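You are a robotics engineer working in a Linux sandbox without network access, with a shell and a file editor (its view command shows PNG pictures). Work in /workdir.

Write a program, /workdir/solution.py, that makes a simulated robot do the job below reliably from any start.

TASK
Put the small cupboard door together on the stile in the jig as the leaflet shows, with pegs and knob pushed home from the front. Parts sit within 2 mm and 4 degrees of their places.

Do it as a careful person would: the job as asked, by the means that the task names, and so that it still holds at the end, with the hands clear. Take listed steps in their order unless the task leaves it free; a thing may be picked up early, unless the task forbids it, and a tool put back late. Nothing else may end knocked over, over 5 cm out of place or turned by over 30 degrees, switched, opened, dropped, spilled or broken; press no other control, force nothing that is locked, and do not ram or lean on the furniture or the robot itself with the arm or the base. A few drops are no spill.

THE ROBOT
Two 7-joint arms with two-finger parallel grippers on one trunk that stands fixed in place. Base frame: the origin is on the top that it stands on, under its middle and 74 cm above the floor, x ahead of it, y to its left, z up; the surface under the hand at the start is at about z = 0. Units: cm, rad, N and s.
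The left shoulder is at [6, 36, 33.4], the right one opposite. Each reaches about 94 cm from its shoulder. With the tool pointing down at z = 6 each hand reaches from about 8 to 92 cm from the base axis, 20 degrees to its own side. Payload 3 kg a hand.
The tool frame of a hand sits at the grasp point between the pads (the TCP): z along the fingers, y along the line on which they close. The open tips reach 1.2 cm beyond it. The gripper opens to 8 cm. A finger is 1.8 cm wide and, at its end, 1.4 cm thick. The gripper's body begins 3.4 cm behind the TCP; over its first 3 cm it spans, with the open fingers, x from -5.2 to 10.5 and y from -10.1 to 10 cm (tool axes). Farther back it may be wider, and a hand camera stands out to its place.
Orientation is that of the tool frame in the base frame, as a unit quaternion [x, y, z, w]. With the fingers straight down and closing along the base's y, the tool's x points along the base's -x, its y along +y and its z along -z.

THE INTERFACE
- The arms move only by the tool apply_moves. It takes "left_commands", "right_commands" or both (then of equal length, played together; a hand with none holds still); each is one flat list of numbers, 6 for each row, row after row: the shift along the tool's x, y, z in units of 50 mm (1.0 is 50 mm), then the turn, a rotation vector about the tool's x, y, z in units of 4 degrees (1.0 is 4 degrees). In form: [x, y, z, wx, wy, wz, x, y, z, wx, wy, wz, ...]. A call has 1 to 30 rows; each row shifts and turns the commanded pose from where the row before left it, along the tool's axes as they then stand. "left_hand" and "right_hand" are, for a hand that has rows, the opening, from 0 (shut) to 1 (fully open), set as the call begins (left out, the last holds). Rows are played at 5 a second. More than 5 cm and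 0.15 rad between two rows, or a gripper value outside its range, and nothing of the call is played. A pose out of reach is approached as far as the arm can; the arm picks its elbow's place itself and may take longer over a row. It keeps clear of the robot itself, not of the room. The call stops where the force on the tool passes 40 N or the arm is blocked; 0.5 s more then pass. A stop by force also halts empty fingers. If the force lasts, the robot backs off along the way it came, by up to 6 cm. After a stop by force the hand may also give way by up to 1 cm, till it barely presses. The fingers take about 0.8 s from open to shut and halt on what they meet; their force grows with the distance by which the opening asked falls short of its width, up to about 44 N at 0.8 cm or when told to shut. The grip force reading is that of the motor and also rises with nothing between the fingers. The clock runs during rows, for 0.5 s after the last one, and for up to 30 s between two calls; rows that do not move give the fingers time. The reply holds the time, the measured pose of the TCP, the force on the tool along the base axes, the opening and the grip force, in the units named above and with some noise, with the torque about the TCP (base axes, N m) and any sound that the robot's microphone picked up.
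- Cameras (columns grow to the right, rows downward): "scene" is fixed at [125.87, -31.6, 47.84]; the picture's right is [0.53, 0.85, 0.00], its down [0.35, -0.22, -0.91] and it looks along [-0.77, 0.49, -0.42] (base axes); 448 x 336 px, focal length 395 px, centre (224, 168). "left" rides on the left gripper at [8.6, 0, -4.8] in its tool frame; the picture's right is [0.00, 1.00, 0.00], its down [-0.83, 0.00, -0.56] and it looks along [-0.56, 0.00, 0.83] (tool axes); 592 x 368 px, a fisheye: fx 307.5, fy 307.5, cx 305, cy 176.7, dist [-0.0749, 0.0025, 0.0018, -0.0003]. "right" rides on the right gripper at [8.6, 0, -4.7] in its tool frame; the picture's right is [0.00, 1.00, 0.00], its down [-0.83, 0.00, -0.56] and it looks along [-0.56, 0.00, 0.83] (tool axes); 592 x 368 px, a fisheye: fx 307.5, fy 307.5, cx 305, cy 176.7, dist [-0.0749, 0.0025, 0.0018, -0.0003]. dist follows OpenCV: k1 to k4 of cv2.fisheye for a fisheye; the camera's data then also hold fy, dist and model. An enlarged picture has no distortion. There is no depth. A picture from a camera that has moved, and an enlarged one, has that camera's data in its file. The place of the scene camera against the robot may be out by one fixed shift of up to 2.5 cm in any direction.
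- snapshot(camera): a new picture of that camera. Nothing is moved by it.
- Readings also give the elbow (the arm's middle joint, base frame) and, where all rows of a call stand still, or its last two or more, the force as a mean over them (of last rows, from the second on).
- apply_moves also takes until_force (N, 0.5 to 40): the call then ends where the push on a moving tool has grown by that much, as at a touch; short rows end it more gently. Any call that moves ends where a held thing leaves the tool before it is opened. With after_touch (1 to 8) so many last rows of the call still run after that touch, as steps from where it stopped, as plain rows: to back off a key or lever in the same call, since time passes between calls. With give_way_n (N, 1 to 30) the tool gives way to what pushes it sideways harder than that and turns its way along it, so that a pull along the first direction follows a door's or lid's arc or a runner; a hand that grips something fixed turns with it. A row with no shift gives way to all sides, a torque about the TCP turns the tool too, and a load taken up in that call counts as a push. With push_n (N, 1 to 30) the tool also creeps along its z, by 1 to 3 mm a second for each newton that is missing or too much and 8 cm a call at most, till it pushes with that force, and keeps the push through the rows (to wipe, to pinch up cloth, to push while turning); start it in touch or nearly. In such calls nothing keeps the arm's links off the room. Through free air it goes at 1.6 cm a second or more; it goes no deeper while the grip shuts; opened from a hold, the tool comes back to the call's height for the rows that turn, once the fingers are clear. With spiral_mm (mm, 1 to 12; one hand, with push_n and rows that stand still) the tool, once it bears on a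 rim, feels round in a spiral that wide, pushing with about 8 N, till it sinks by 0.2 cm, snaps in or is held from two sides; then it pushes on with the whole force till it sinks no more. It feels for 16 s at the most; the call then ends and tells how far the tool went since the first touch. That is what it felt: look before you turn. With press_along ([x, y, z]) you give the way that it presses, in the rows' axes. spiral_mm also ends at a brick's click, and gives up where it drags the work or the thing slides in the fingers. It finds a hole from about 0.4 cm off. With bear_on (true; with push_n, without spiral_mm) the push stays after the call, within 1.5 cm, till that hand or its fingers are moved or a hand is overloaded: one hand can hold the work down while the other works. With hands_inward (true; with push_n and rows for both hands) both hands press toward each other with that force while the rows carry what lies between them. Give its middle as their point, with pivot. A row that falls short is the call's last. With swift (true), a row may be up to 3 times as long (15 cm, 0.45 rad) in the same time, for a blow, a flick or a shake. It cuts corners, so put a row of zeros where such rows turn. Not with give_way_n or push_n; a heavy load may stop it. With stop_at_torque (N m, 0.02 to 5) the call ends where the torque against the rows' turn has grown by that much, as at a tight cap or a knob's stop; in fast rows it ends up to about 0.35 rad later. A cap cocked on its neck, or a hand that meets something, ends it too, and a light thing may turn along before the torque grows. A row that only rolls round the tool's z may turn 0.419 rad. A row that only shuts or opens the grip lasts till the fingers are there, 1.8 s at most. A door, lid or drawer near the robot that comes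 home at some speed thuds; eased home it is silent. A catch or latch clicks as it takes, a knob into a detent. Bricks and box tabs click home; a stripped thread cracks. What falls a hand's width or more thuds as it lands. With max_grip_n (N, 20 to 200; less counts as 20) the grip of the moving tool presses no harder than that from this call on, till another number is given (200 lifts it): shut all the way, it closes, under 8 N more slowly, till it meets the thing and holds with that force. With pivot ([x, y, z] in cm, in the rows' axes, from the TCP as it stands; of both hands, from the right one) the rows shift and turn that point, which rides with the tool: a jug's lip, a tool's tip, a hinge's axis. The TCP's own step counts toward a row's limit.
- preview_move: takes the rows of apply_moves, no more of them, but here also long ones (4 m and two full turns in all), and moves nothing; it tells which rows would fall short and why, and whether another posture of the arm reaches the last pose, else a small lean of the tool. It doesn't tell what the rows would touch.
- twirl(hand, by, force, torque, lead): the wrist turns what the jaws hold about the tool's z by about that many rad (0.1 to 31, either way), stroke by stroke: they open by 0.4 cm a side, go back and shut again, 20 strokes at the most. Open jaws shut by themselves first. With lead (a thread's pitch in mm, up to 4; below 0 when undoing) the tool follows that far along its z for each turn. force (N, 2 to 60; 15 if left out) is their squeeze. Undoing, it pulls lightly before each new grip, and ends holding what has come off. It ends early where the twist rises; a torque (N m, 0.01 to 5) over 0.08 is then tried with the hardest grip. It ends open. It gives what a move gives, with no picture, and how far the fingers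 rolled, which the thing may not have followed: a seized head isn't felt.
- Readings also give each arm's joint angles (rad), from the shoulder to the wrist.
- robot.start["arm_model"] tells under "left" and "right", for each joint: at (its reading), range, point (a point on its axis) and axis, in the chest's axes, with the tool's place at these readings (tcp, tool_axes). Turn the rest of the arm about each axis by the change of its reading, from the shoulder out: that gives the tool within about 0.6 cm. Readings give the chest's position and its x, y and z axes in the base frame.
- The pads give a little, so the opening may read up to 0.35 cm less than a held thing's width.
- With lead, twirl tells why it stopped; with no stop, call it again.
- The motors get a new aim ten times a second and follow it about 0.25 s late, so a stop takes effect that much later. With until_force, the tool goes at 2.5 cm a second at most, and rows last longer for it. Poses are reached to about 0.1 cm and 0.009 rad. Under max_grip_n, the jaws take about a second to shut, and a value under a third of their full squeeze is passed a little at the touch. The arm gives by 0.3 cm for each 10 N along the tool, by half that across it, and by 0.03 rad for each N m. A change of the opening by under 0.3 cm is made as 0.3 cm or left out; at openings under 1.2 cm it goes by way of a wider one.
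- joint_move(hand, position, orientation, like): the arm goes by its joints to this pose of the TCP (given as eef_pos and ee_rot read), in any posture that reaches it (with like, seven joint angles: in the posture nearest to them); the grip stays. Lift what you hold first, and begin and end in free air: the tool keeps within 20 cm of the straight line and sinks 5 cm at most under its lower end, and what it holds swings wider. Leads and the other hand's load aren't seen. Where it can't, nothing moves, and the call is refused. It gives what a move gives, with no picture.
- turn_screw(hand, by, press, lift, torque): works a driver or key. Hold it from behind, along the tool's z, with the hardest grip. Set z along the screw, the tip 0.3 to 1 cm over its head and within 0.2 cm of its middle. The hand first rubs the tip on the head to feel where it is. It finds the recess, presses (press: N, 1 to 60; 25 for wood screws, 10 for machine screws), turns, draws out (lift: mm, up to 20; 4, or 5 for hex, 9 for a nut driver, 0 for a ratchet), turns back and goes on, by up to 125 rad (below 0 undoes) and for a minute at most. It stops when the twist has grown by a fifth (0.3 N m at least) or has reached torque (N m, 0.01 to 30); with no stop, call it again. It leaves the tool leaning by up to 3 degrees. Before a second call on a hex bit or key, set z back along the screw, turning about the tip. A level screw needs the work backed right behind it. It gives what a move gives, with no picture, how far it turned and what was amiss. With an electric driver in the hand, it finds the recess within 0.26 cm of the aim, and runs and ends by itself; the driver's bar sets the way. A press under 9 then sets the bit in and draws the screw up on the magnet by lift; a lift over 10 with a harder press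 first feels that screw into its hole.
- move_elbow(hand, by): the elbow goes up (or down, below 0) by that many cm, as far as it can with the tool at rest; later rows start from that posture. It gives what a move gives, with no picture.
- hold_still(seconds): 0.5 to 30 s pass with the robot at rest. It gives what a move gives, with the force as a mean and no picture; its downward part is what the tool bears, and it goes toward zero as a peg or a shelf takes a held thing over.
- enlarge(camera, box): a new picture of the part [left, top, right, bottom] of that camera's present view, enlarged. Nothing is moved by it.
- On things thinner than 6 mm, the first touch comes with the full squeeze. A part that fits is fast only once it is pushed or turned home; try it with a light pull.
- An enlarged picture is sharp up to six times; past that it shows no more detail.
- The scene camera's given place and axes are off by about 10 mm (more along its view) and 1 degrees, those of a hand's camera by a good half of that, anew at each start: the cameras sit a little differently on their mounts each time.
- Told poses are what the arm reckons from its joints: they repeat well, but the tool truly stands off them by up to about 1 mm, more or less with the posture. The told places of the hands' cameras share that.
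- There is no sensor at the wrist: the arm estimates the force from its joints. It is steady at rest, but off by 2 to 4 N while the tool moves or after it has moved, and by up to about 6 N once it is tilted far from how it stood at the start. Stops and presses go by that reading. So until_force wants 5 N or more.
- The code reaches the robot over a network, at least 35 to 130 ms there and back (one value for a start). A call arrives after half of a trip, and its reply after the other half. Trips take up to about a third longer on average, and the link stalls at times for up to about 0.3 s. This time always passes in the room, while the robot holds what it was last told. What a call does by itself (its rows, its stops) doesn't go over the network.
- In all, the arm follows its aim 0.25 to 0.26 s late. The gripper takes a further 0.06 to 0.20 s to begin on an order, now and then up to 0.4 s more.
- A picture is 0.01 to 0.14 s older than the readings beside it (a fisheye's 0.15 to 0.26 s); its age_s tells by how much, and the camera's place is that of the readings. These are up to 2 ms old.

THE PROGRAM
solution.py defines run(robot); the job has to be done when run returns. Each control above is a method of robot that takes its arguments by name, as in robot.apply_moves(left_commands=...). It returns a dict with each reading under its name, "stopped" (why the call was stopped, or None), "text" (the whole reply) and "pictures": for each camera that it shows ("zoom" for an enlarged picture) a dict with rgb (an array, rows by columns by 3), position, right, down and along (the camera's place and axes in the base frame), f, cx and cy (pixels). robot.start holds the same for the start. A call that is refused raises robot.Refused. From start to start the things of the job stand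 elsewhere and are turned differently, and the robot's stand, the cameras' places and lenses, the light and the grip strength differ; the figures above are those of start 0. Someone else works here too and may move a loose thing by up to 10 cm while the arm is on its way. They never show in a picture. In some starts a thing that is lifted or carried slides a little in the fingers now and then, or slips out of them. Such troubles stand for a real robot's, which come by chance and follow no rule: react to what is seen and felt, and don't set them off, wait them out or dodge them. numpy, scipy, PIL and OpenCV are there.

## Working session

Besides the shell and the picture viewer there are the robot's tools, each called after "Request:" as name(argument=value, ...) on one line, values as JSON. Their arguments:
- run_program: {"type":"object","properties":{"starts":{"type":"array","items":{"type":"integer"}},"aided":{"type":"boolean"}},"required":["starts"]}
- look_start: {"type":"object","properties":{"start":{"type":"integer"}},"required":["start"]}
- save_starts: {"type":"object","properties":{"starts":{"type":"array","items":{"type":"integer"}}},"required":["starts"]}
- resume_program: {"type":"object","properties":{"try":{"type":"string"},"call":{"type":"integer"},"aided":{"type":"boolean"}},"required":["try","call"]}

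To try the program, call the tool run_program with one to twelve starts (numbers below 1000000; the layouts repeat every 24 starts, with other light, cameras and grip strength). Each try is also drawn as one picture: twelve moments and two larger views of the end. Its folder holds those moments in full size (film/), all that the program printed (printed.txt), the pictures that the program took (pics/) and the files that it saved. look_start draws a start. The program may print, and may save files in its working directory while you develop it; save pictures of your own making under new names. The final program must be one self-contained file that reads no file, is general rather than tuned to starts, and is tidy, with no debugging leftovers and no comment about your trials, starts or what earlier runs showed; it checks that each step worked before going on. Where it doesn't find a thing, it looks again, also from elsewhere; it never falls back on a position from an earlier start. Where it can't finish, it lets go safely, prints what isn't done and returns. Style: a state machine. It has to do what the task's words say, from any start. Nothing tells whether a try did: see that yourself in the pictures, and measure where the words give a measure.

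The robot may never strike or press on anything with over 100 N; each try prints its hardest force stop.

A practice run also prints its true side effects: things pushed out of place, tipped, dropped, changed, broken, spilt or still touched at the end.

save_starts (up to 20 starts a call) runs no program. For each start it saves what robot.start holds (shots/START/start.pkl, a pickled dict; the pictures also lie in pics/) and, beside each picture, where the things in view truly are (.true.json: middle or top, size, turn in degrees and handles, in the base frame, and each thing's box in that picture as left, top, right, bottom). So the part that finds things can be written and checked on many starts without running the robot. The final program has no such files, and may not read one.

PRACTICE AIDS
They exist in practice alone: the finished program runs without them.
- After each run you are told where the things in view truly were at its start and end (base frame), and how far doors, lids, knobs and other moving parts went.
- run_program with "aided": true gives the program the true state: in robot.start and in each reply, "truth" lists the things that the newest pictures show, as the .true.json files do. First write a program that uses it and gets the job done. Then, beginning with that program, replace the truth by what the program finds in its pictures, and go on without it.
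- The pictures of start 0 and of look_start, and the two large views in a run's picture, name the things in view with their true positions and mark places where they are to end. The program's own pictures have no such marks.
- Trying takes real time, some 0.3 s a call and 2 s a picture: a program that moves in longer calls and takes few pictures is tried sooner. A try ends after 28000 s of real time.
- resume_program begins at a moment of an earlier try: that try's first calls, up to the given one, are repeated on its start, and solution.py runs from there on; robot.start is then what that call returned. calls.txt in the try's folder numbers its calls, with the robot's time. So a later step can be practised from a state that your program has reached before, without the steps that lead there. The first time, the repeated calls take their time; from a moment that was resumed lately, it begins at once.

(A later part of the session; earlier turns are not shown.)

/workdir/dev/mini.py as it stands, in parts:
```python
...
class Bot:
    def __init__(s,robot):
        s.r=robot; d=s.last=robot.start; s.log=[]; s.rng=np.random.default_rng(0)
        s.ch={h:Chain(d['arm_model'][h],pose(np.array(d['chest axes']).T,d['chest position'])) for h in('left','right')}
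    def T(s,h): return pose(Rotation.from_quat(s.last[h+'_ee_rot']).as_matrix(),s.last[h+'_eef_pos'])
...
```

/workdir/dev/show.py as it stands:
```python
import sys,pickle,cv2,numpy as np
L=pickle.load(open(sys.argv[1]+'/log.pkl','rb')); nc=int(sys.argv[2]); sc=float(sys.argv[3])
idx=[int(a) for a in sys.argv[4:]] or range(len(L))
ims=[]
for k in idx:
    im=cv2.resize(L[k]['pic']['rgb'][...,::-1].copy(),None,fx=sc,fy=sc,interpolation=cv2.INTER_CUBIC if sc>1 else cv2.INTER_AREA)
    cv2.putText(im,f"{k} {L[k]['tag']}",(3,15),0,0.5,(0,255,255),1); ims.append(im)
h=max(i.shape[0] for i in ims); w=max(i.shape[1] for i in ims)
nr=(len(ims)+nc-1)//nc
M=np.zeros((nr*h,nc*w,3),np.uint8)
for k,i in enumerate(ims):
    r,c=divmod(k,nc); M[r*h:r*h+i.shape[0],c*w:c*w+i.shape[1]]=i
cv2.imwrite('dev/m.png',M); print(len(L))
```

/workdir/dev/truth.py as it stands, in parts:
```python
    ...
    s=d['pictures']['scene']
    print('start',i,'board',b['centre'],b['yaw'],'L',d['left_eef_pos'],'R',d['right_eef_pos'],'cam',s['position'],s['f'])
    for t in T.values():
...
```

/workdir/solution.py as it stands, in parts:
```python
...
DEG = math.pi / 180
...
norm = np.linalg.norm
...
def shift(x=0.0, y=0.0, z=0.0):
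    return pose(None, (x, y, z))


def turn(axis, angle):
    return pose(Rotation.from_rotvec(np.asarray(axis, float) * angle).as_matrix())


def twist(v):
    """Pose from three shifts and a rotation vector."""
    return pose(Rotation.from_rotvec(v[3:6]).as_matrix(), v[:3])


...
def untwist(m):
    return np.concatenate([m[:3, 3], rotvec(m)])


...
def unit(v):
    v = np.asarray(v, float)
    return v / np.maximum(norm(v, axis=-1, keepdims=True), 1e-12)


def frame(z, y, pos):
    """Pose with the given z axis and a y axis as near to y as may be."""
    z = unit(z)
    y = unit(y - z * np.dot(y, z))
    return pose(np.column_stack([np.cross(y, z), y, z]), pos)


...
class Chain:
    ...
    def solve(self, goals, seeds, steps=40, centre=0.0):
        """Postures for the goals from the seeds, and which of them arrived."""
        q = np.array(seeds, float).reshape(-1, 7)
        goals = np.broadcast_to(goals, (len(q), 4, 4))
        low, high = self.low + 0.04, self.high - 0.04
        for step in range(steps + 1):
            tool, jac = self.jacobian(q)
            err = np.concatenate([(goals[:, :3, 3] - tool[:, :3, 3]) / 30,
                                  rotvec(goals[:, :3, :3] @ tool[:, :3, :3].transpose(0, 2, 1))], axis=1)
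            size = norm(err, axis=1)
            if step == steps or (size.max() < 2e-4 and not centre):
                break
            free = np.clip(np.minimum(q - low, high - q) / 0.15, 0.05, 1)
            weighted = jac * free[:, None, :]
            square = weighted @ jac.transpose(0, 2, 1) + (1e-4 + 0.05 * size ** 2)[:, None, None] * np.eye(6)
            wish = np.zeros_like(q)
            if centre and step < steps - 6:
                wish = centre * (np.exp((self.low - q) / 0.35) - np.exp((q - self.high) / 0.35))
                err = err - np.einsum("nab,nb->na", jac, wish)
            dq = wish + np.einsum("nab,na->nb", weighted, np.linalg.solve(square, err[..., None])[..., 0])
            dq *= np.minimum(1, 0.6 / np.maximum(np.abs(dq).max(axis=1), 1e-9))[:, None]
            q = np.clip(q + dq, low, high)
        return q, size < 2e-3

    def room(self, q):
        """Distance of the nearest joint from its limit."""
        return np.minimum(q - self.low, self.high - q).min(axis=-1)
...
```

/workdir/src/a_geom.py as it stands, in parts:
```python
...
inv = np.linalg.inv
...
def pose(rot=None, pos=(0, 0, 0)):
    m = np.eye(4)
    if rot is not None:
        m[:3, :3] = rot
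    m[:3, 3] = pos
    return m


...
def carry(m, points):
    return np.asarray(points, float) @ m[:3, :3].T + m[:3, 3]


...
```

Request:
run_program(starts=[2], aided=true)

```text
start 2: the program ran to its end; ended at 61 s after 39 calls; force stops 3, the hardest at 40 N; side effects: none; picture: runs/008_start2/film.png
truly, at the start (base frame, cm): knob stile middle [61.9, 29.3, 3.0], turned 135.0 degrees; end rail middle [61.2, 2.6, 2.4], turned 135.0 degrees; middle rail middle [76.4, 7.7, 2.4], turned -134.0 degrees; end rail middle [63.5, 12.4, 2.4], turned 62.0 degrees; cherry door panel middle [33.6, 36.4, 6.5], turned 135.0 degrees; cherry door panel middle [28.3, 31.1, 6.5], turned 135.0 degrees; walnut peg middle [48.9, 42.5, 3.2], turned 135.0 degrees; walnut peg middle [45.7, 45.7, 3.2], turned 135.0 degrees; walnut peg middle [42.5, 48.9, 3.2], turned 135.0 degrees; walnut peg middle [39.4, 52.1, 3.2], turned 135.0 degrees; walnut door knob middle [39.8, 42.6, 3.2], turned 135.0 degrees; hinge stile middle [50.6, 18.0, 6.0], turned 135.0 degrees; door board middle [54.1, 21.6, 3.6], turned 135.0 degrees; cupboard door leaflet middle [27.4, 5.0, 13.3], turned 132.0 degrees
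truly, at the end (base frame, cm): knob stile middle [61.4, 29.5, 3.0], turned 137.0 degrees; end rail middle [62.2, 3.0, 2.4], turned 136.0 degrees; middle rail middle [77.3, 8.3, 2.4], turned -134.0 degrees; end rail middle [64.3, 12.8, 2.4], turned 63.0 degrees; cherry door panel middle [34.1, 36.4, 6.5], turned 136.0 degrees; cherry door panel middle [28.9, 31.0, 6.5], turned 136.0 degrees; walnut peg middle [49.2, 42.7, 3.2], turned 136.0 degrees; walnut peg middle [46.0, 45.8, 3.2], turned 135.0 degrees; walnut peg middle [42.8, 49.0, 3.2], turned 139.0 degrees; walnut peg middle [39.5, 52.2, 3.2], turned 139.0 degrees; walnut door knob middle [40.0, 42.7, 3.2], turned 140.0 degrees; hinge stile middle [51.3, 18.2, 6.0], turned 136.0 degrees; door board middle [54.8, 21.8, 3.6], turned 136.0 degrees; cupboard door leaflet middle [26.6, 2.8, 13.3], turned 128.0 degrees
 the commanded pose is now the measured one
    like [ 1.123  0.707 -0.326  1.9   -2.052  0.875 -0.306]
jm right err [0.02  0.    0.01  0.004 0.002 0.002] q [0.771, -0.009, -0.176, 1.955, -0.003, 1.199, 0.597] F [-0.4, -0.2, 0.3] gap 7.99 0.0 t 24.5 
    like [ 0.679 -0.01  -0.085  1.955 -0.001  1.196  0.594]
jm left err [ 0.054 -0.021 -0.014  0.003 -0.001  0.003] q [0.059, 0.271, 0.031, 2.149, -0.157, 0.658, -2.15] F [-0.5, 2.1, 2.2] gap 7.99 0.1 t 27.7 
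    like [ 0.078  0.269  0.012  2.15  -0.15   0.654 -2.15 ]
jm left err [ 0.007  0.006 -0.011 -0.004  0.002  0.003] q [-1.117, 1.421, 1.29, 1.965, -0.66, 0.721, -3.412] F [0.7, 0.3, 2.1] gap 7.99 0.1 t 32.2 
    like [-1.117  1.418  1.289  1.966 -0.664  0.721 -3.405]
jm left err [-0.02   0.021 -0.08  -0.004 -0.004 -0.001] q [0.098, 0.138, -0.007, 2.672, -1.108, 0.845, -1.436] F [-1.8, 1.8, -0.3] gap 7.99 0.0 t 37.7 
    like [ 0.127  0.14  -0.037  2.672 -1.111  0.844 -1.434]
jm left err [-0.02  -0.04  -0.01   0.    -0.002 -0.002] q [-0.058, -0.211, -0.023, 2.129, -0.005, 1.222, -0.075] F [0.3, 1.4, -0.3] gap 7.99 0.0 t 41.6 
    like [-0.071 -0.211 -0.01   2.13  -0.002  1.223 -0.08 ]
go left err [ 0.    -0.02  -0.057 -0.    -0.     0.003] q [0.237, -0.134, -0.363, 2.229, 0.775, 1.265, -2.025] F [1.9, 0.8, 1.9] gap 7.99 0.1 t 45.0 
go left err [-0.068  0.087 -0.072  0.004  0.004 -0.01 ] q [0.063, 0.305, -0.333, 2.262, 1.759, 2.314, 0.764] F [1.2, 1.5, 3.5] gap 7.99 0.1 t 50.6 
jm right err [ 0.     0.     0.01   0.004  0.002 -0.002] q [0.77, -0.009, -0.175, 1.953, -0.005, 1.201, 0.595] F [-0.9, -0.2, 1.1] gap 7.99 0.1 t 51.5 
    like [ 0.762 -0.01  -0.168  1.955 -0.002  1.196  0.595]
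grip right err [-0. -0.  0.  0.  0. -0.] q [0.77, -0.009, -0.175, 1.953, -0.005, 1.201, 0.595] F [-1.2, -0.4, 0.9] gap 7.99 0.0 t 53.0 
jm right err [ 0.05   0.     0.04  -0.001  0.001 -0.   ] q [0.742, -0.009, -0.15, 1.955, -0.002, 1.199, -0.977] F [-0.8, -0.7, 0.6] gap 7.99 0.0 t 56.0 
    like [ 0.772 -0.01  -0.178  1.955 -0.002  1.196 -0.976]
grip right err [ 0.  0.  0. -0. -0.  0.] q [0.742, -0.009, -0.15, 1.955, -0.002, 1.199, -0.976] F [-0.8, -0.6, 0.8] gap 7.99 0.0 t 57.6 
jm right err [ 0.05   0.     0.04  -0.001  0.001 -0.   ] q [0.742, -0.009, -0.15, 1.955, -0.002, 1.199, -0.976] F [-0.7, -0.6, 0.4] gap 7.99 0.1 t 58.5 
    like [ 0.736 -0.01  -0.142  1.955 -0.001  1.196 -0.976]
grip right err [ 0.  0.  0. -0. -0. -0.] q [0.742, -0.007, -0.148, 1.953, -0.002, 1.201, -0.976] F [-1.3, -1.0, 1.0] gap 1.99 0.1 t 60.7
```

```bash
cd /workdir; head -c 2600 runs/008_start2/printed.txt | cut -c1-330; python3 dev/show.py runs/008_start2 4 0.85
```

```text
jm left err [ 0.01   0.03  -0.07   0.002 -0.002  0.   ] q [-0.3, -0.607, -0.077, 2.473, -0.044, 1.274, -0.351] F [1.0, 0.2, -0.6] gap 7.99 0.0 t 0.9 
    like [-0.305 -0.606 -0.072  2.473 -0.043  1.273 -0.351]
jm right err [-0.037 -0.006  0.009  0.002 -0.004 -0.001] q [0.079, 0.511, 0.473, 1.929, -0.464, 0.183, -3.086] F [0.0, 0.7, 2.7] gap 7.99 0.0 t 6.8 
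    like [ 0.108  0.505  0.445  1.931 -0.431  0.173 -3.105]
jm right err [0.012 0.005 0.042 0.003 0.002 0.001] q [1.157, 0.538, -0.485, 2.255, 0.127, -0.143, -2.796] F [-1.2, 1.1, 2.4] gap 7.99 0.1 t 10.5 
    like [ 1.171  0.541 -0.474  2.248  0.265 -0.137 -2.913]
jm right err [-6.325 -7.994 -0.287 -0.151 -0.113  0.196] q [0.777, 0.637, -0.157, 2.096, -0.093, -0.068, -2.922] F [0.2, -0.6, 2.1] gap 7.99 0.1 t 13.4 stopped (right hand): the force on the tool passed its limit at 40 N (the readings are from after the stop); the commanded pose is now the measured one
    like [ 0.056  0.793  0.425  1.828 -0.684  0.037 -2.969]
jm right err [-2.235  1.613 10.875  0.912 -0.612 -0.925] q [0.752, 0.627, -0.119, 2.077, -0.162, 0.028, -2.798] F [-2.5, -2.4, 3.5] gap 7.99 0.0 t 15.9 stopped (right hand): the force on the tool passed its limit at 40 N (the readings are from after the stop); the commanded pose is now the measured one
    like [ 1.057  0.819 -0.011  1.51  -1.072  1.446 -0.787]
no ik
jm right err [-8.622  5.344 -4.246 -0.145 -0.654 -0.352] q [0.986, 0.667, -0.257, 1.99, -1.353, 0.503, -1.269] F [-1.1, 0.6, 2.7] gap 7.99 0.0 t 20.0 stopped (right hand): the force on the tool passed its limit at 40 N (the readings are from after the stop); the commanded pose is now the measured one
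    like [ 1.123  0.707 -0.326  1.9   -2.052  0.875 -0.306]
jm right err [0.02  0.    0.01  0.004 0.002 0.002] q [0.771, -0.009, -0.176, 1.955, -0.003, 1.199, 0.597] F [-0.4, -0.2, 0.3] gap 7.99 0.0 t 24.5 
    like [ 0.679 -0.01  -0.085  1.955 -0.001  1.196  0.594]
jm left err [ 0.054 -0.021 -0.014  0.003 -0.001  0.003] q [0.059, 0.271, 0.031, 2.149, -0.157, 0.658, -2.15] F [-0.5, 2.1, 2.2] gap 7.99 0.1 t 27.7 
    like [ 0.078  0.269  0.012  2.15  -0.15   0.654 -2.15 ]
jm left err [ 0.007  0.006 -0.011 -0.004  0.002  0.003] q [-1.117, 1.421, 1.29, 1.965, -0.66, 0.721, -3.412] F [0.7, 0.3, 2.1] gap 7.99 0.1 t 32.2 
    like [-1.117  1.418  1.289  1.966 -0.664  0.721 -3.405]
jm left err [-0.02   0.021 -0.08  -0.004 -0.004 -0.001] q [0.098, 0.138, -0.007, 2.672, -1.108, 0.845, -1.436] F [-1.8, 1.8, -0.3] gap 7.99 0.0 t 37.7 
    like [ 0.127  0.14  -0.037  2.672 -1.111  0.844 -1.434]
jm left err [-0.02  -0.04  -0.01   0.    -0
12
```

View /workdir/dev/m.png

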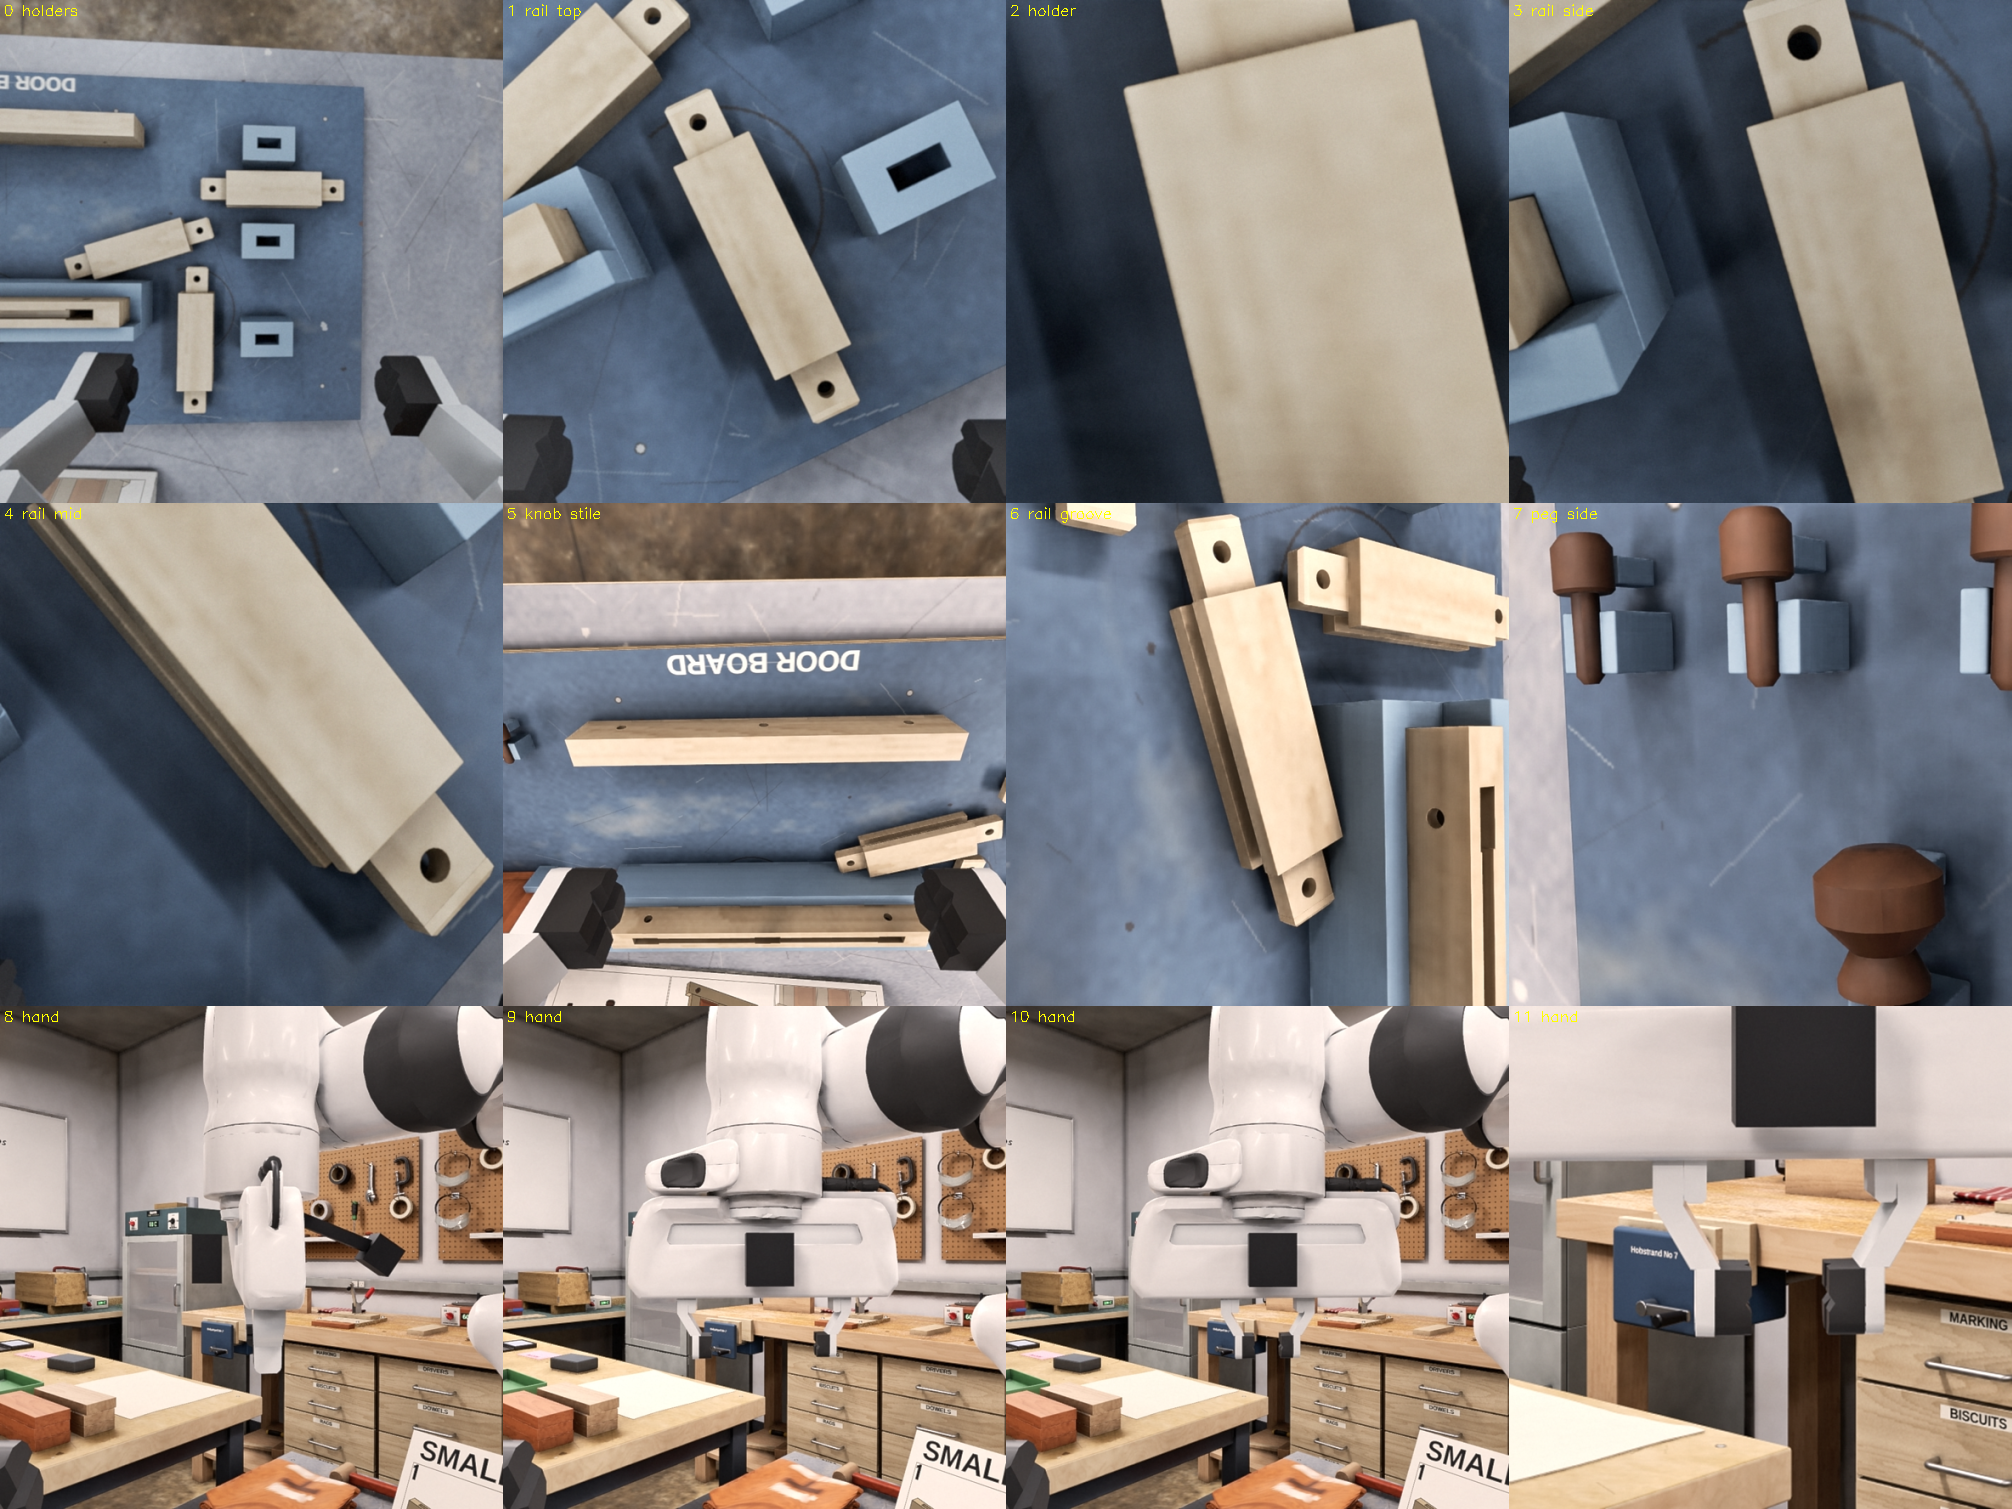

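```bash
cd /workdir; cat > dev/t2.py <<'E'
import sys,pickle; sys.path.insert(0,'src')
from a_geom import *
L=pickle.load(open('runs/008_start2/log.pkl','rb'))
out=[]
for k,ax in((8,0),(9,1)):
    p=L[k]['pic']; r=L[k]['read']; T=pose(Rotation.from_quat(r['right_ee_rot']).as_matrix(),r['right_eef_pos'])
    s=30; a=np.arange(-15,15,1/s); z=np.arange(-23,3,1/s); A,Zz=np.meshgrid(a,z)
    P=np.zeros(A.shape+(3,)); P[...,ax]=A; P[...,2]=Zz
    d=carry(T,P)-p['position']
    u=p['cx']+p['f']*(d@p['right'])/(d@p['along']); v=p['cy']+p['f']*(d@p['down'])/(d@p['along'])
    im=cv2.remap(p['rgb'][...,::-1].copy(),u.astype('f4')-.5,v.astype('f4')-.5,cv2.INTER_CUBIC)
    for g in range(-14,15,2): cv2.line(im,(int((g+15)*s),0),(int((g+15)*s),9999),(0,200,0) if g else (0,0,255),1); cv2.putText(im,str(g),(int((g+15)*s),12),0,.45,(255,0,0),1)
    for g in range(-22,3,2): cv2.line(im,(0,int((g+23)*s)),(9999,int((g+23)*s)),(0,200,0) if g else (0,0,255),1); cv2.putText(im,str(g),(0,int((g+23)*s)),0,.45,(255,0,0),1)
    out.append(im); print(inv(T)@np.r_[p['position'],1])
cv2.imwrite('dev/m.png',np.hstack(out))
E
python3 dev/t2.py
```

```text
[-3.06586004 39.92588246 -7.09583762  1.        ]
[-40.00012673  -2.98012673  -7.0108064    1.        ]
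```

View /workdir/dev/m.png

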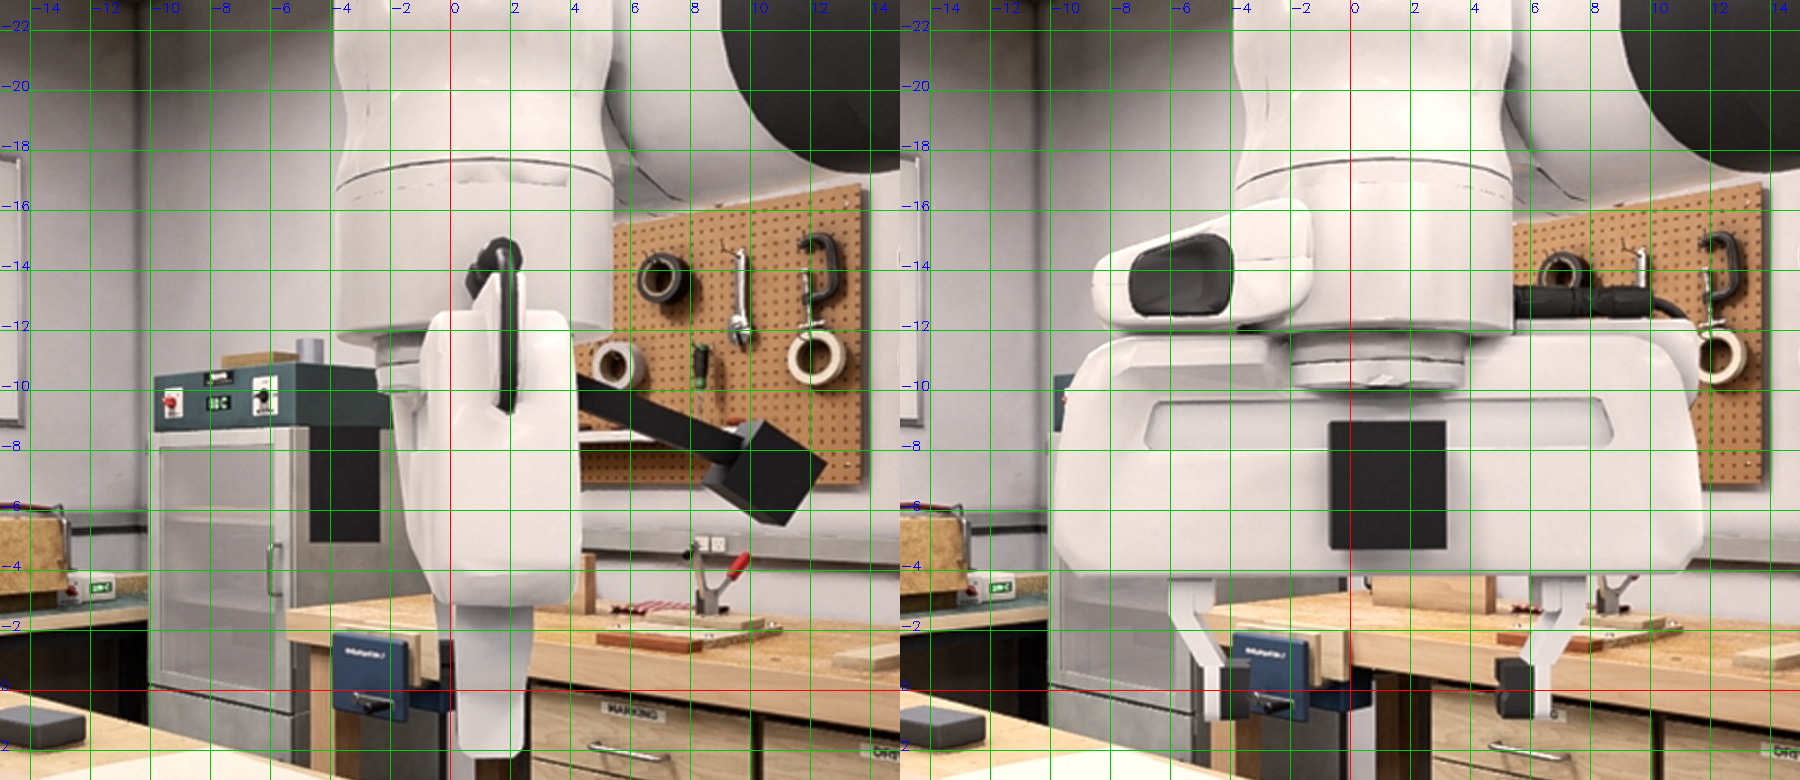

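```bash
cd /workdir
cat > src/b_shapes.py <<'E'


# ----------------------------------------------------------------------------
# Shapes: boxes (for hiding and for clearance) and edges (for fitting)
# ----------------------------------------------------------------------------
class Boxes:
    """A set of oriented boxes."""

    def __init__(self, poses=(), halves=()):
        self.poses = np.array(poses, float).reshape(-1, 4, 4)
        self.halves = np.array(halves, float).reshape(-1, 3)

    @staticmethod
    def span(x, y, z):
        low, high = np.sort(np.array([x, y, z], float), axis=1).T
        return Boxes([shift(*(low + high) / 2)], [(high - low) / 2])

    def __add__(self, other):
        return Boxes(np.concatenate([self.poses, other.poses]), np.concatenate([self.halves, other.halves]))

    def __len__(self):
        return len(self.halves)

    def at(self, m):
        return Boxes(m @ self.poses, self.halves)

    def grown(self, by):
        return Boxes(self.poses, np.maximum(self.halves + by, 0.01))

    def only(self, which):
        return Boxes(self.poses[which], self.halves[which])

    def local(self, points):
        """The points in each box's frame: (boxes, points, 3)."""
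        return (points[None] - self.poses[:, None, :3, 3]) @ self.poses[:, :3, :3]

    def distances(self, points):
        """Signed distance of each point from each box: (boxes, points)."""
        d = np.abs(self.local(points)) - self.halves[:, None]
        return norm(np.maximum(d, 0), axis=2) + np.minimum(d.max(axis=2), 0)

    def hide(self, eye, points):
        """Which of the points lie behind a box, seen from the eye."""
        hidden = np.zeros(len(points), bool)
        for m, half in zip(self.poses, self.halves):
            start = (eye - m[:3, 3]) @ m[:3, :3]
            way = (points - eye) @ m[:3, :3]
            way[np.abs(way) < 1e-9] = 1e-9
            middle, width = -start / way, half / np.abs(way)
            enter, leave = (middle - width).max(axis=1), (middle + width).min(axis=1)
            hidden |= (enter < leave) & (enter < 1) & (leave > 0)
        return hidden

    def gaps(self, places, others):
        """For each place of this set, a lower bound of its distance from the other boxes."""
        mine = places[:, None] @ self.poses[None]
        best = np.full(len(places), 5.0)
        if not len(others) or not len(self):
            return best
        near = others.distances(mine[..., :3, 3].reshape(-1, 3)).reshape(len(others), len(places), -1)
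        o, n, k = np.nonzero(near - norm(self.halves, axis=1) < 3)
        back = others.poses[o, :3, :3].transpose(0, 2, 1)
        rot = back @ mine[n, k, :3, :3]
        t = np.einsum("nab,nb->na", back, mine[n, k, :3, 3] - others.poses[o, :3, 3])
        a, b, size = others.halves[o], self.halves[k], np.abs(rot)
        gap = np.maximum((np.abs(t) - a - np.einsum("nab,nb->na", size, b)).max(axis=1),
                         (np.abs(np.einsum("nab,na->nb", rot, t)) - b
                          - np.einsum("nab,na->nb", size, a)).max(axis=1))
        for i, j in itertools.product(range(3), range(3)):
            i1, i2, j1, j2 = (i + 1) % 3, (i + 2) % 3, (j + 1) % 3, (j + 2) % 3
            length = np.hypot(rot[:, i1, j], rot[:, i2, j])
            across = (np.abs(t[:, i2] * rot[:, i1, j] - t[:, i1] * rot[:, i2, j])
                      - a[:, i1] * size[:, i2, j] - a[:, i2] * size[:, i1, j]
                      - b[:, j1] * size[:, i, j2] - b[:, j2] * size[:, i, j1])
            gap = np.where(length > 0.05, np.maximum(gap, across / np.maximum(length, 0.05)), gap)
        np.minimum.at(best, n, gap)
        return best


class Shape:
    """Edges with the normals of their two faces, and the boxes that fill the thing."""

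    def __init__(self):
        self.boxes = Boxes()
        self.edges = np.zeros((0, 4, 3))
        self.smooth = np.zeros(0, bool)

    def edge(self, a, b, one, two, smooth=False):
        self.edges = np.concatenate([self.edges, [[a, b, unit(one), unit(two)]]])
        self.smooth = np.append(self.smooth, smooth)

    def block(self, x, y, z, skip=None):
        """A box with its twelve edges, less those round the face whose normal is skip."""
        box = Boxes.span(x, y, z)
        self.boxes += box
        middle, half = box.poses[0, :3, 3], box.halves[0]
        for k, s, t in itertools.product(range(3), (-1, 1), (-1, 1)):
            along, one, two = np.eye(3)[k], s * np.eye(3)[(k + 1) % 3], t * np.eye(3)[(k + 2) % 3]
            if skip is None or max(one @ skip, two @ skip) < 0.5:
                self.edge(middle + (one + two - along) * half, middle + (one + two + along) * half, one, two)

    def mark(self, corners, normal):
        """The closed outline of an opening in a face."""
        for a, b in zip(corners, np.roll(corners, -1, axis=0)):
            self.edge(a, b, normal, normal)

    def hole(self, middle, normal, radius):
        one = unit(np.cross(normal, X))
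        angles = np.arange(20)[:, None] * math.pi / 10
        ring = np.cos(angles) * one + np.sin(angles) * np.cross(normal, one)
        self.mark(np.array(middle) + 1.008 * radius * ring, normal)

    def loft(self, rings, smooth=False, ends=(True, True)):
        """The skin over rings of corners that follow one another along an axis."""
        rings = np.array(rings, float)
        axis = unit(rings[-1].mean(axis=0) - rings[0].mean(axis=0))
        after = np.roll(rings, -1, axis=1)
        faces = unit(np.cross(after[:-1] - rings[:-1], rings[1:] - rings[:-1]))
        outward = rings[0, 0] + after[0, 0] + rings[1, 0] + after[1, 0] - 2 * (rings[0] + rings[1]).mean(axis=0)
        faces *= np.sign(faces[0, 0] @ outward)
        count = rings.shape[1]
        for r, k in itertools.product(range(len(rings)), range(count)):
            first, last = r == 0, r == len(rings) - 1
            if not last:
                self.edge(rings[r, k], rings[r + 1, k], faces[r, k - 1], faces[r, k], smooth)
            if (ends[0] or not first) and (ends[1] or not last):
                self.edge(rings[r, k], after[r, k], -axis if first else faces[r - 1, k], axis if last else faces[r, k])

    def turned(self, profile):
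        """A lathe-turned thing along y, from pairs of y and radius."""
        angles = np.arange(36) * math.pi / 18
        self.loft([np.column_stack([r * np.cos(angles), np.full(36, y), r * np.sin(angles)])
                   for y, r in profile], smooth=True)
        for (y0, r0), (y1, r1) in zip(profile, profile[1:]):
            if abs(y1 - y0) > 0.1:
                r = min(r0, r1)
                for k in range(4):
                    slab = Boxes.span((-0.92 * r, 0.92 * r), (y0, y1), (-0.38 * r, 0.38 * r))
                    self.boxes += slab.at(turn(Y, k * math.pi / 4))


def oblong(x, y, z):
    return np.array([[x[0], y[0], z], [x[1], y[0], z], [x[1], y[1], z], [x[0], y[1], z]], float)


def both(half, middle=0.0):
    return middle - half, middle + half


class Body:
    """A shape at a pose in the base frame."""

    def __init__(self, kind, shape, place):
        self.kind, self.shape, self.pose = kind, shape, place

    @property
    def boxes(self):
        return self.shape.boxes.at(self.pose)

    @property
    def middle(self):
        return self.pose[:3, 3]


def boxes_of(bodies):
    return sum((b.boxes for b in bodies), Boxes())
E
cat > src/d_vision.py <<'E'


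# ----------------------------------------------------------------------------
# Pictures and the fitting of shapes to their edges
# ----------------------------------------------------------------------------
class Lens:
    """What has been learnt of one camera: how it truly sits, and its colours."""

    def __init__(self, slack):
        self.fix = np.eye(4)
        self.slack = np.array(slack)
        self.blue, self.wood = -0.45, 0.35


class View:
    """One picture as that of a pinhole camera."""

    def __init__(self, picture, lens, robot_boxes=None):
        rgb = np.asarray(picture["rgb"])
        self.f, self.centre = float(picture["f"]), np.array([picture["cx"], picture["cy"]]) - 0.5
        self.valid = np.ones(rgb.shape[:2], bool)
        if picture.get("model") == "fisheye":
            old = np.array([[self.f, 0, self.centre[0]], [0, picture["fy"], self.centre[1]], [0, 0, 1]])
            self.f, self.centre = 0.8 * self.f, np.array([400.0, 260.0])
            new = np.array([[self.f, 0, self.centre[0]], [0, self.f, self.centre[1]], [0, 0, 1]])
            maps = cv2.fisheye.initUndistortRectifyMap(old, np.array(picture["dist"], float), np.eye(3),
                                                       new, (800, 520), cv2.CV_32FC1)
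            self.valid = cv2.remap(np.ones(rgb.shape[:2], np.float32), *maps, cv2.INTER_LINEAR) > 0.99
            rgb = cv2.remap(rgb, *maps, cv2.INTER_LINEAR)
        self.rgb, self.lens = rgb, lens
        self.robot_boxes = Boxes() if robot_boxes is None else robot_boxes
        axes = np.column_stack([picture["right"], picture["down"], picture["along"]])
        self.told = pose(Rotation.from_matrix(axes).as_matrix(), picture["position"])
        self.sway = np.eye(4)
        soft = cv2.GaussianBlur(rgb.astype(np.float32), (0, 0), 0.7)
        logs = np.log(soft + 12)
        self.warmth = logs[..., 0] - logs[..., 2]
        self.redness = logs[..., 0] - logs[..., 1]
        self.light = soft.mean(axis=2)
        self.layers = np.dstack([np.sqrt(self.light + 8) / 7, self.warmth, self.redness])

    @property
    def pose(self):
        return self.told @ self.lens.fix @ self.sway

    @property
    def eye(self):
        return self.pose[:3, 3]

    def project(self, points):
        """Pixels of the points, and which of them are in the picture."""
        p = carry(inv(self.pose), points)
        pixels = self.centre + self.f * p[..., :2] / np.maximum(p[..., 2:], 0.5)
        rows, columns = self.valid.shape
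        inside = ((p[..., 2] > 0.5) & (pixels[..., 0] > 1) & (pixels[..., 1] > 1)
                  & (pixels[..., 0] < columns - 2) & (pixels[..., 1] < rows - 2))
        return pixels, inside & self.pick(self.valid, pixels)

    @staticmethod
    def pick(image, pixels):
        column = np.clip(pixels[..., 0] + 0.5, 0, image.shape[1] - 1).astype(int)
        row = np.clip(pixels[..., 1] + 0.5, 0, image.shape[0] - 1).astype(int)
        return image[row, column]

    def outline(self, body, screens, count=400):
        """Points on the body's visible edges (in its frame) and the edges' normals in the picture."""
        edges = body.shape.edges
        sight = unit(carry(inv(body.pose), self.eye) - edges[:, :2].mean(axis=1))
        one, two = (sight * edges[:, 2]).sum(axis=1), (sight * edges[:, 3]).sum(axis=1)
        thin = np.minimum(np.abs(one), np.abs(two)) < 0.06
        rim = one * two < 0
        keep = np.where(body.shape.smooth, rim, (np.maximum(one, two) > 0.06) & (rim | ~thin))
        edges = edges[keep]
        ends = carry(inv(self.pose) @ body.pose, edges[:, :2])
        lengths = norm(edges[:, 1] - edges[:, 0], axis=1)
        seen = norm(np.cross(ends[:, 1] - ends[:, 0], unit(ends.mean(axis=1))), axis=1)
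        marks = np.concatenate([[0], np.cumsum(seen)])
        if marks[-1] < 1e-6:
            return np.zeros((0, 3)), np.zeros((0, 2))
        step = max(marks[-1] / (4 * count), 3 * norm(ends, axis=2).min() / self.f)
        places = np.arange(step / 2, marks[-1], step)
        which = np.searchsorted(marks, places) - 1
        share = (places - marks[which]) / seen[which]
        way = edges[which, 1] - edges[which, 0]
        points = edges[which, 0] + share[:, None] * way
        world = carry(body.pose, points)
        pixels, good = self.project(world)
        ahead, _ = self.project(carry(body.pose, points + 0.02 * way / lengths[which, None]))
        good[good] = ~(screens.grown(-0.03) + self.robot_boxes).hide(self.eye, world[good])
        chosen = np.nonzero(good)[0]
        if len(chosen) > count:
            chosen = chosen[np.linspace(0, len(chosen) - 1, count).astype(int)]
        return points[chosen], unit(ahead - pixels)[chosen, ::-1] * [1, -1]

    def edges_near(self, pixels, normals, reach):
        """Offsets and strengths of the clearest edges that cross each normal."""
        stride = max(1.0, reach / 14)
        offsets = np.arange(-math.ceil(reach / stride) - 2, math.ceil(reach / stride) + 3) * stride
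        layers = self.layers if stride < 1.5 else cv2.GaussianBlur(self.layers, (0, 0), 0.5 * stride)
        tangents = normals[:, ::-1] * [-1, 1]
        strips = []
        for aside in (-2 * stride, 0, 2 * stride):
            grid = (pixels + aside * tangents)[:, None] + offsets[:, None] * normals[:, None]
            strip = cv2.remap(layers, grid.astype(np.float32), None, cv2.INTER_LINEAR,
                              borderMode=cv2.BORDER_REPLICATE)
            strips.append(strip[:, 2:] - strip[:, :-2])
        slope = norm(sum(strips), axis=2) / 3 - 0.5 * norm(strips[0] - strips[2], axis=2)
        before, here, after = slope[:, :-2], slope[:, 1:-1], slope[:, 2:]
        peaks = np.where((here >= before) & (here > after), here, 0)
        best = np.argsort(-peaks, axis=1)[:, :4]
        before, here, after, strength = (np.take_along_axis(a, best, 1) for a in (before, here, after, peaks))
        fine = 0.5 * (after - before) / np.maximum(2 * here - before - after, 1e-6)
        return offsets[2:-2][best] + stride * np.clip(fine, -0.5, 0.5), strength


FAINT = 0.035


def fit(views, slack, around=(), reach=(0.5, 0.25, 0.12), lenses=(), sway=None, count=400):
    """Move the bodies, and the cameras if named, till their edges meet those in the views.

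    slack maps each body to how far it may go (six numbers in its own frame, or a pair of a
    frame and such numbers). reach lists how far, in cm, each round looks for edges.
    Returns for each body the share of its visible edge points that lie on an edge, and their number.
    """
    bodies = list(slack)
    things = bodies + list(lenses) + (list(views) if sway is not None else [])
    start = [b.pose for b in bodies] + [c.fix for c in lenses] + [v.sway for v in things[len(bodies) + len(lenses):]]
    pivots, widths = [], []
    for thing, first in zip(things, start):
        given = slack[thing] if thing in slack else thing.slack if thing in lenses else sway
        pivots.append(inv(first) @ given[0] if len(given) == 2 else np.eye(4))
        widths.append(np.maximum(given[1] if len(given) == 2 else given, 1e-5))
    column = {thing: 6 * k for k, thing in enumerate(things)}
    stiffness = 1 / np.concatenate(widths) ** 2
    state = np.zeros(6 * len(things))
    origin = [np.eye(4) if thing in lenses else first for thing, first in zip(things, start)]
    for lens in lenses:
        state[column[lens]:column[lens] + 6] = untwist(lens.fix)

    def settle():
        for k, thing in enumerate(things):
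            m = origin[k] @ pivots[k] @ twist(state[6 * k:6 * k + 6]) @ inv(pivots[k])
            setattr(thing, "pose" if k < len(bodies) else "fix" if thing in lenses else "sway", m)

    tally = {}
    for span in reach:
        screens = boxes_of(bodies + [b for b in around if b not in slack])
        groups = []
        for view, body in itertools.product(views, bodies):
            points, normals = view.outline(body, screens, count)
            if len(points) >= 4:
                world = carry(body.pose, points)
                pixels, _ = view.project(world)
                width = max(3.0, span * view.f / np.median(norm(world - view.eye, axis=1)))
                offsets, strength = view.edges_near(pixels, normals, width)
                aims = (pixels * normals).sum(axis=1)[:, None] + offsets
                groups.append((view, body, points, normals, aims, strength, width))
        for share in (0.6, 0.4, 0.3, 0.2):
            square, pull = np.diag(stiffness), -stiffness * state
            tally = {body: np.zeros(2) for body in bodies}
            for view, body, points, normals, aims, strength, width in groups:
                p = carry(inv(view.pose) @ body.pose, points)
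                pixels = view.centre + view.f * p[:, :2] / p[:, 2:]
                misses = aims - (pixels * normals).sum(axis=1)[:, None]
                scale = max(0.9, share * width)
                belief = np.clip(strength / 0.12, 0, 1) * (strength > FAINT) / (1 + (misses / scale) ** 2) ** 2
                miss = np.take_along_axis(misses, belief.argmax(axis=1)[:, None], 1)[:, 0]
                weight = belief.max(axis=1) / max(1.0, 0.5 * scale) ** 2 * min(1.0, 120 / len(points))
                near = max(1.3, 0.03 * view.f / np.median(p[:, 2]))
                tally[body] += ((np.abs(misses) < near) & (strength > FAINT)).any(axis=1).sum(), len(points)
                grad = np.column_stack([normals, -(normals * p[:, :2]).sum(axis=1) / p[:, 2]]) * view.f / p[:, 2:]
                into = inv(body.pose @ pivots[bodies.index(body)]) @ view.pose
                turned = grad @ into[:3, :3].T
                blocks = [(column[body], np.hstack([turned, np.cross(carry(into, p), turned)]))]
                blocks += [(column[c], -np.hstack([grad, np.cross(p, grad)])) for c in (view.lens, view) if c in column]
                for i, a in blocks:
                    pull[i:i + 6] += a.T @ (weight * miss)
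                    for j, b in blocks:
                        square[i:i + 6, j:j + 6] += a.T @ (weight[:, None] * b)
            state += np.linalg.solve(square, pull)
            settle()
    return {body: (hits / max(total, 1), int(total)) for body, (hits, total) in tally.items()}
E
cat > src/c_models.py <<'E'


# ----------------------------------------------------------------------------
# The things of the job. Board frame: x along the stiles, y from the door's
# front to its back, z up from the table.
# ----------------------------------------------------------------------------
DECK = 1.4
HINGE_AT = shift(0, 5, 6)
JOINTS = (-10.0, 0.0, 10.0)


def stile_shape(holes):
    """Mortises toward +z."""
    s = Shape()
    s.block(both(13), both(1), both(1.6))
    side = [(-11.02, 0.42), (-8.98, 0.42), (-8.98, 0.33), (-1.02, 0.33), (-1.02, 0.42)]
    side += [(-x, y) for x, y in side[::-1]]
    s.mark([(x, y, 1.6) for x, y in side] + [(x, -y, 1.6) for x, y in side[::-1]], Z)
    for x, face in itertools.product(holes, (-1, 1)):
        s.hole((x, face, 0.4), face * Y, 0.33)
    return s


def board_shape():
    s = Shape()
    s.block(both(35), both(17), (0, DECK), skip=-Z)
    return s


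BOARD, HINGE_STILE, KNOB_STILE = board_shape(), stile_shape(JOINTS[::2]), stile_shape(JOINTS)
E
cat > dev/lib.py <<'E'
import pickle,glob,time,sys
exec(''.join(open(f).read() for f in sorted(glob.glob('/workdir/src/*.py'))))
np.set_printoptions(precision=3,suppress=True,linewidth=150)
def draw(v,bodies,sc=1,extra=()):
    im=cv2.resize(v.rgb[...,::-1].copy(),None,fx=sc,fy=sc,interpolation=cv2.INTER_CUBIC if sc>=1 else cv2.INTER_AREA)
    scr=boxes_of(list(bodies)+list(extra))
    for k,b in enumerate(bodies):
        pts,n=v.outline(b,scr,900)
        if len(pts):
            px,_=v.project(carry(b.pose,pts))
            for p in (px+0.5)*sc: cv2.circle(im,(int(p[0]),int(p[1])),0,[(0,255,0),(0,0,255),(255,0,255),(0,255,255)][k%4],-1)
    return im
def sheet(ims,nc,out='/workdir/dev/m.png'):
    h=max(i.shape[0] for i in ims); w=max(i.shape[1] for i in ims); nr=(len(ims)+nc-1)//nc
    M=np.zeros((nr*h,nc*w,3),np.uint8)
    for k,i in enumerate(ims):
        r,c=divmod(k,nc); M[r*h:r*h+i.shape[0],c*w:c*w+i.shape[1]]=i
    cv2.imwrite(out,M)
def ortho(v,F,xr,yr,s,grid=1):
    A,Bq=np.meshgrid(np.arange(xr[0],xr[1],1/s)+.5/s,np.arange(yr[0],yr[1],1/s)+.5/s)
    px,ok=v.project(carry(F,np.dstack([A,Bq,0*A])))
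    im=cv2.remap(v.rgb[...,::-1].copy(),px.astype('f4'),None,cv2.INTER_CUBIC)
    for g in np.arange(math.ceil(xr[0]/grid)*grid,xr[1],grid):
        x=int((g-xr[0])*s); im[::4,x]=(0,255,0); cv2.putText(im,f'{g:g}',(x,12),0,.4,(0,0,255),1)
    for g in np.arange(math.ceil(yr[0]/grid)*grid,yr[1],grid):
        y=int((g-yr[0])*s); im[y,::4]=(0,255,0); cv2.putText(im,f'{g:g}',(0,y),0,.4,(0,0,255),1)
    return im
E
cat > dev/t3.py <<'E'
exec(open('/workdir/dev/lib.py').read())
L=pickle.load(open('runs/007_start2/log.pkl','rb'))
lens=Lens([.6,.6,.6,.012,.012,.012])
V=[View(l['pic'],lens) for l in L[:14]]
B=shift(54.1,21.6,0)@turn(Z,135*DEG)
board=Body('board',BOARD,B); hinge=Body('h',HINGE_STILE,B@HINGE_AT); ks=Body('k',KNOB_STILE,B@shift(0,-11,3)@turn(X,math.pi))
S={board:[.1,.1,.001,1e-4,1e-4,.005],hinge:[.1,.1,.001,1e-4,1e-4,.005],ks:[.1,.1,.001,1e-4,1e-4,.005]}
t=time.time()
print(fit([V[0],V[4],V[7]],S,reach=(1.5,1.2,.8,.5,.3),lenses=[lens]).values(),untwist(lens.fix))
print(fit(V,S,reach=(.4,.3,.15,.1,.06),lenses=[lens],sway=[.02,.02,.02,.0005,.0005,.0005]).values(),untwist(lens.fix),time.time()-t)
for b in S: print(untwist(inv(B)@b.pose))
for v in V: print(untwist(v.sway)*[1,1,1,100,100,100])
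sheet([draw(V[k],list(S)) for k in (0,2,4,6,7,3)],3)
E
python3 dev/t3.py
```

```text
dict_values([(np.float64(0.5649819494584838), 554), (np.float64(0.605), 800), (np.float64(0.28610354223433243), 367)]) [ 0.06  -1.112  0.021 -0.047 -0.008  0.031]
dict_values([(np.float64(0.3124653739612188), 1805), (np.float64(0.41064767717870465), 2949), (np.float64(0.30963302752293576), 436)]) [ 0.243 -1.045  0.259 -0.048 -0.013  0.029] 0.36433863639831543
[ 0.161  0.121  0.     0.    -0.    -0.033]
[-0.123  4.945  6.     0.     0.    -0.023]
[ -0.342 -10.271   3.      3.142  -0.012  -0.   ]
[ 0.026 -0.026 -0.021  0.055  0.02  -0.027]
[ 0.049 -0.055 -0.004  0.076  0.069  0.008]
[-0.071 -0.001 -0.002  0.001 -0.071 -0.004]
[ 0.     0.045 -0.001 -0.046  0.001  0.01 ]
[-0.001 -0.016 -0.002  0.033 -0.007  0.02 ]
[-0.    -0.016  0.008 -0.008 -0.007  0.022]
[ 0.     0.054 -0.003 -0.077 -0.002 -0.018]
[-0.005  0.     0.002 -0.001 -0.007 -0.001]
[0. 0. 0. 0. 0. 0.]
[0. 0. 0. 0. 0. 0.]
[ 0.008  0.012  0.023 -0.044  0.026 -0.025]
[0. 0. 0. 0. 0. 0.]
[-0.007  0.002  0.002 -0.006 -0.016  0.001]
[ 0.    -0.003 -0.001  0.007 -0.007  0.018]
```

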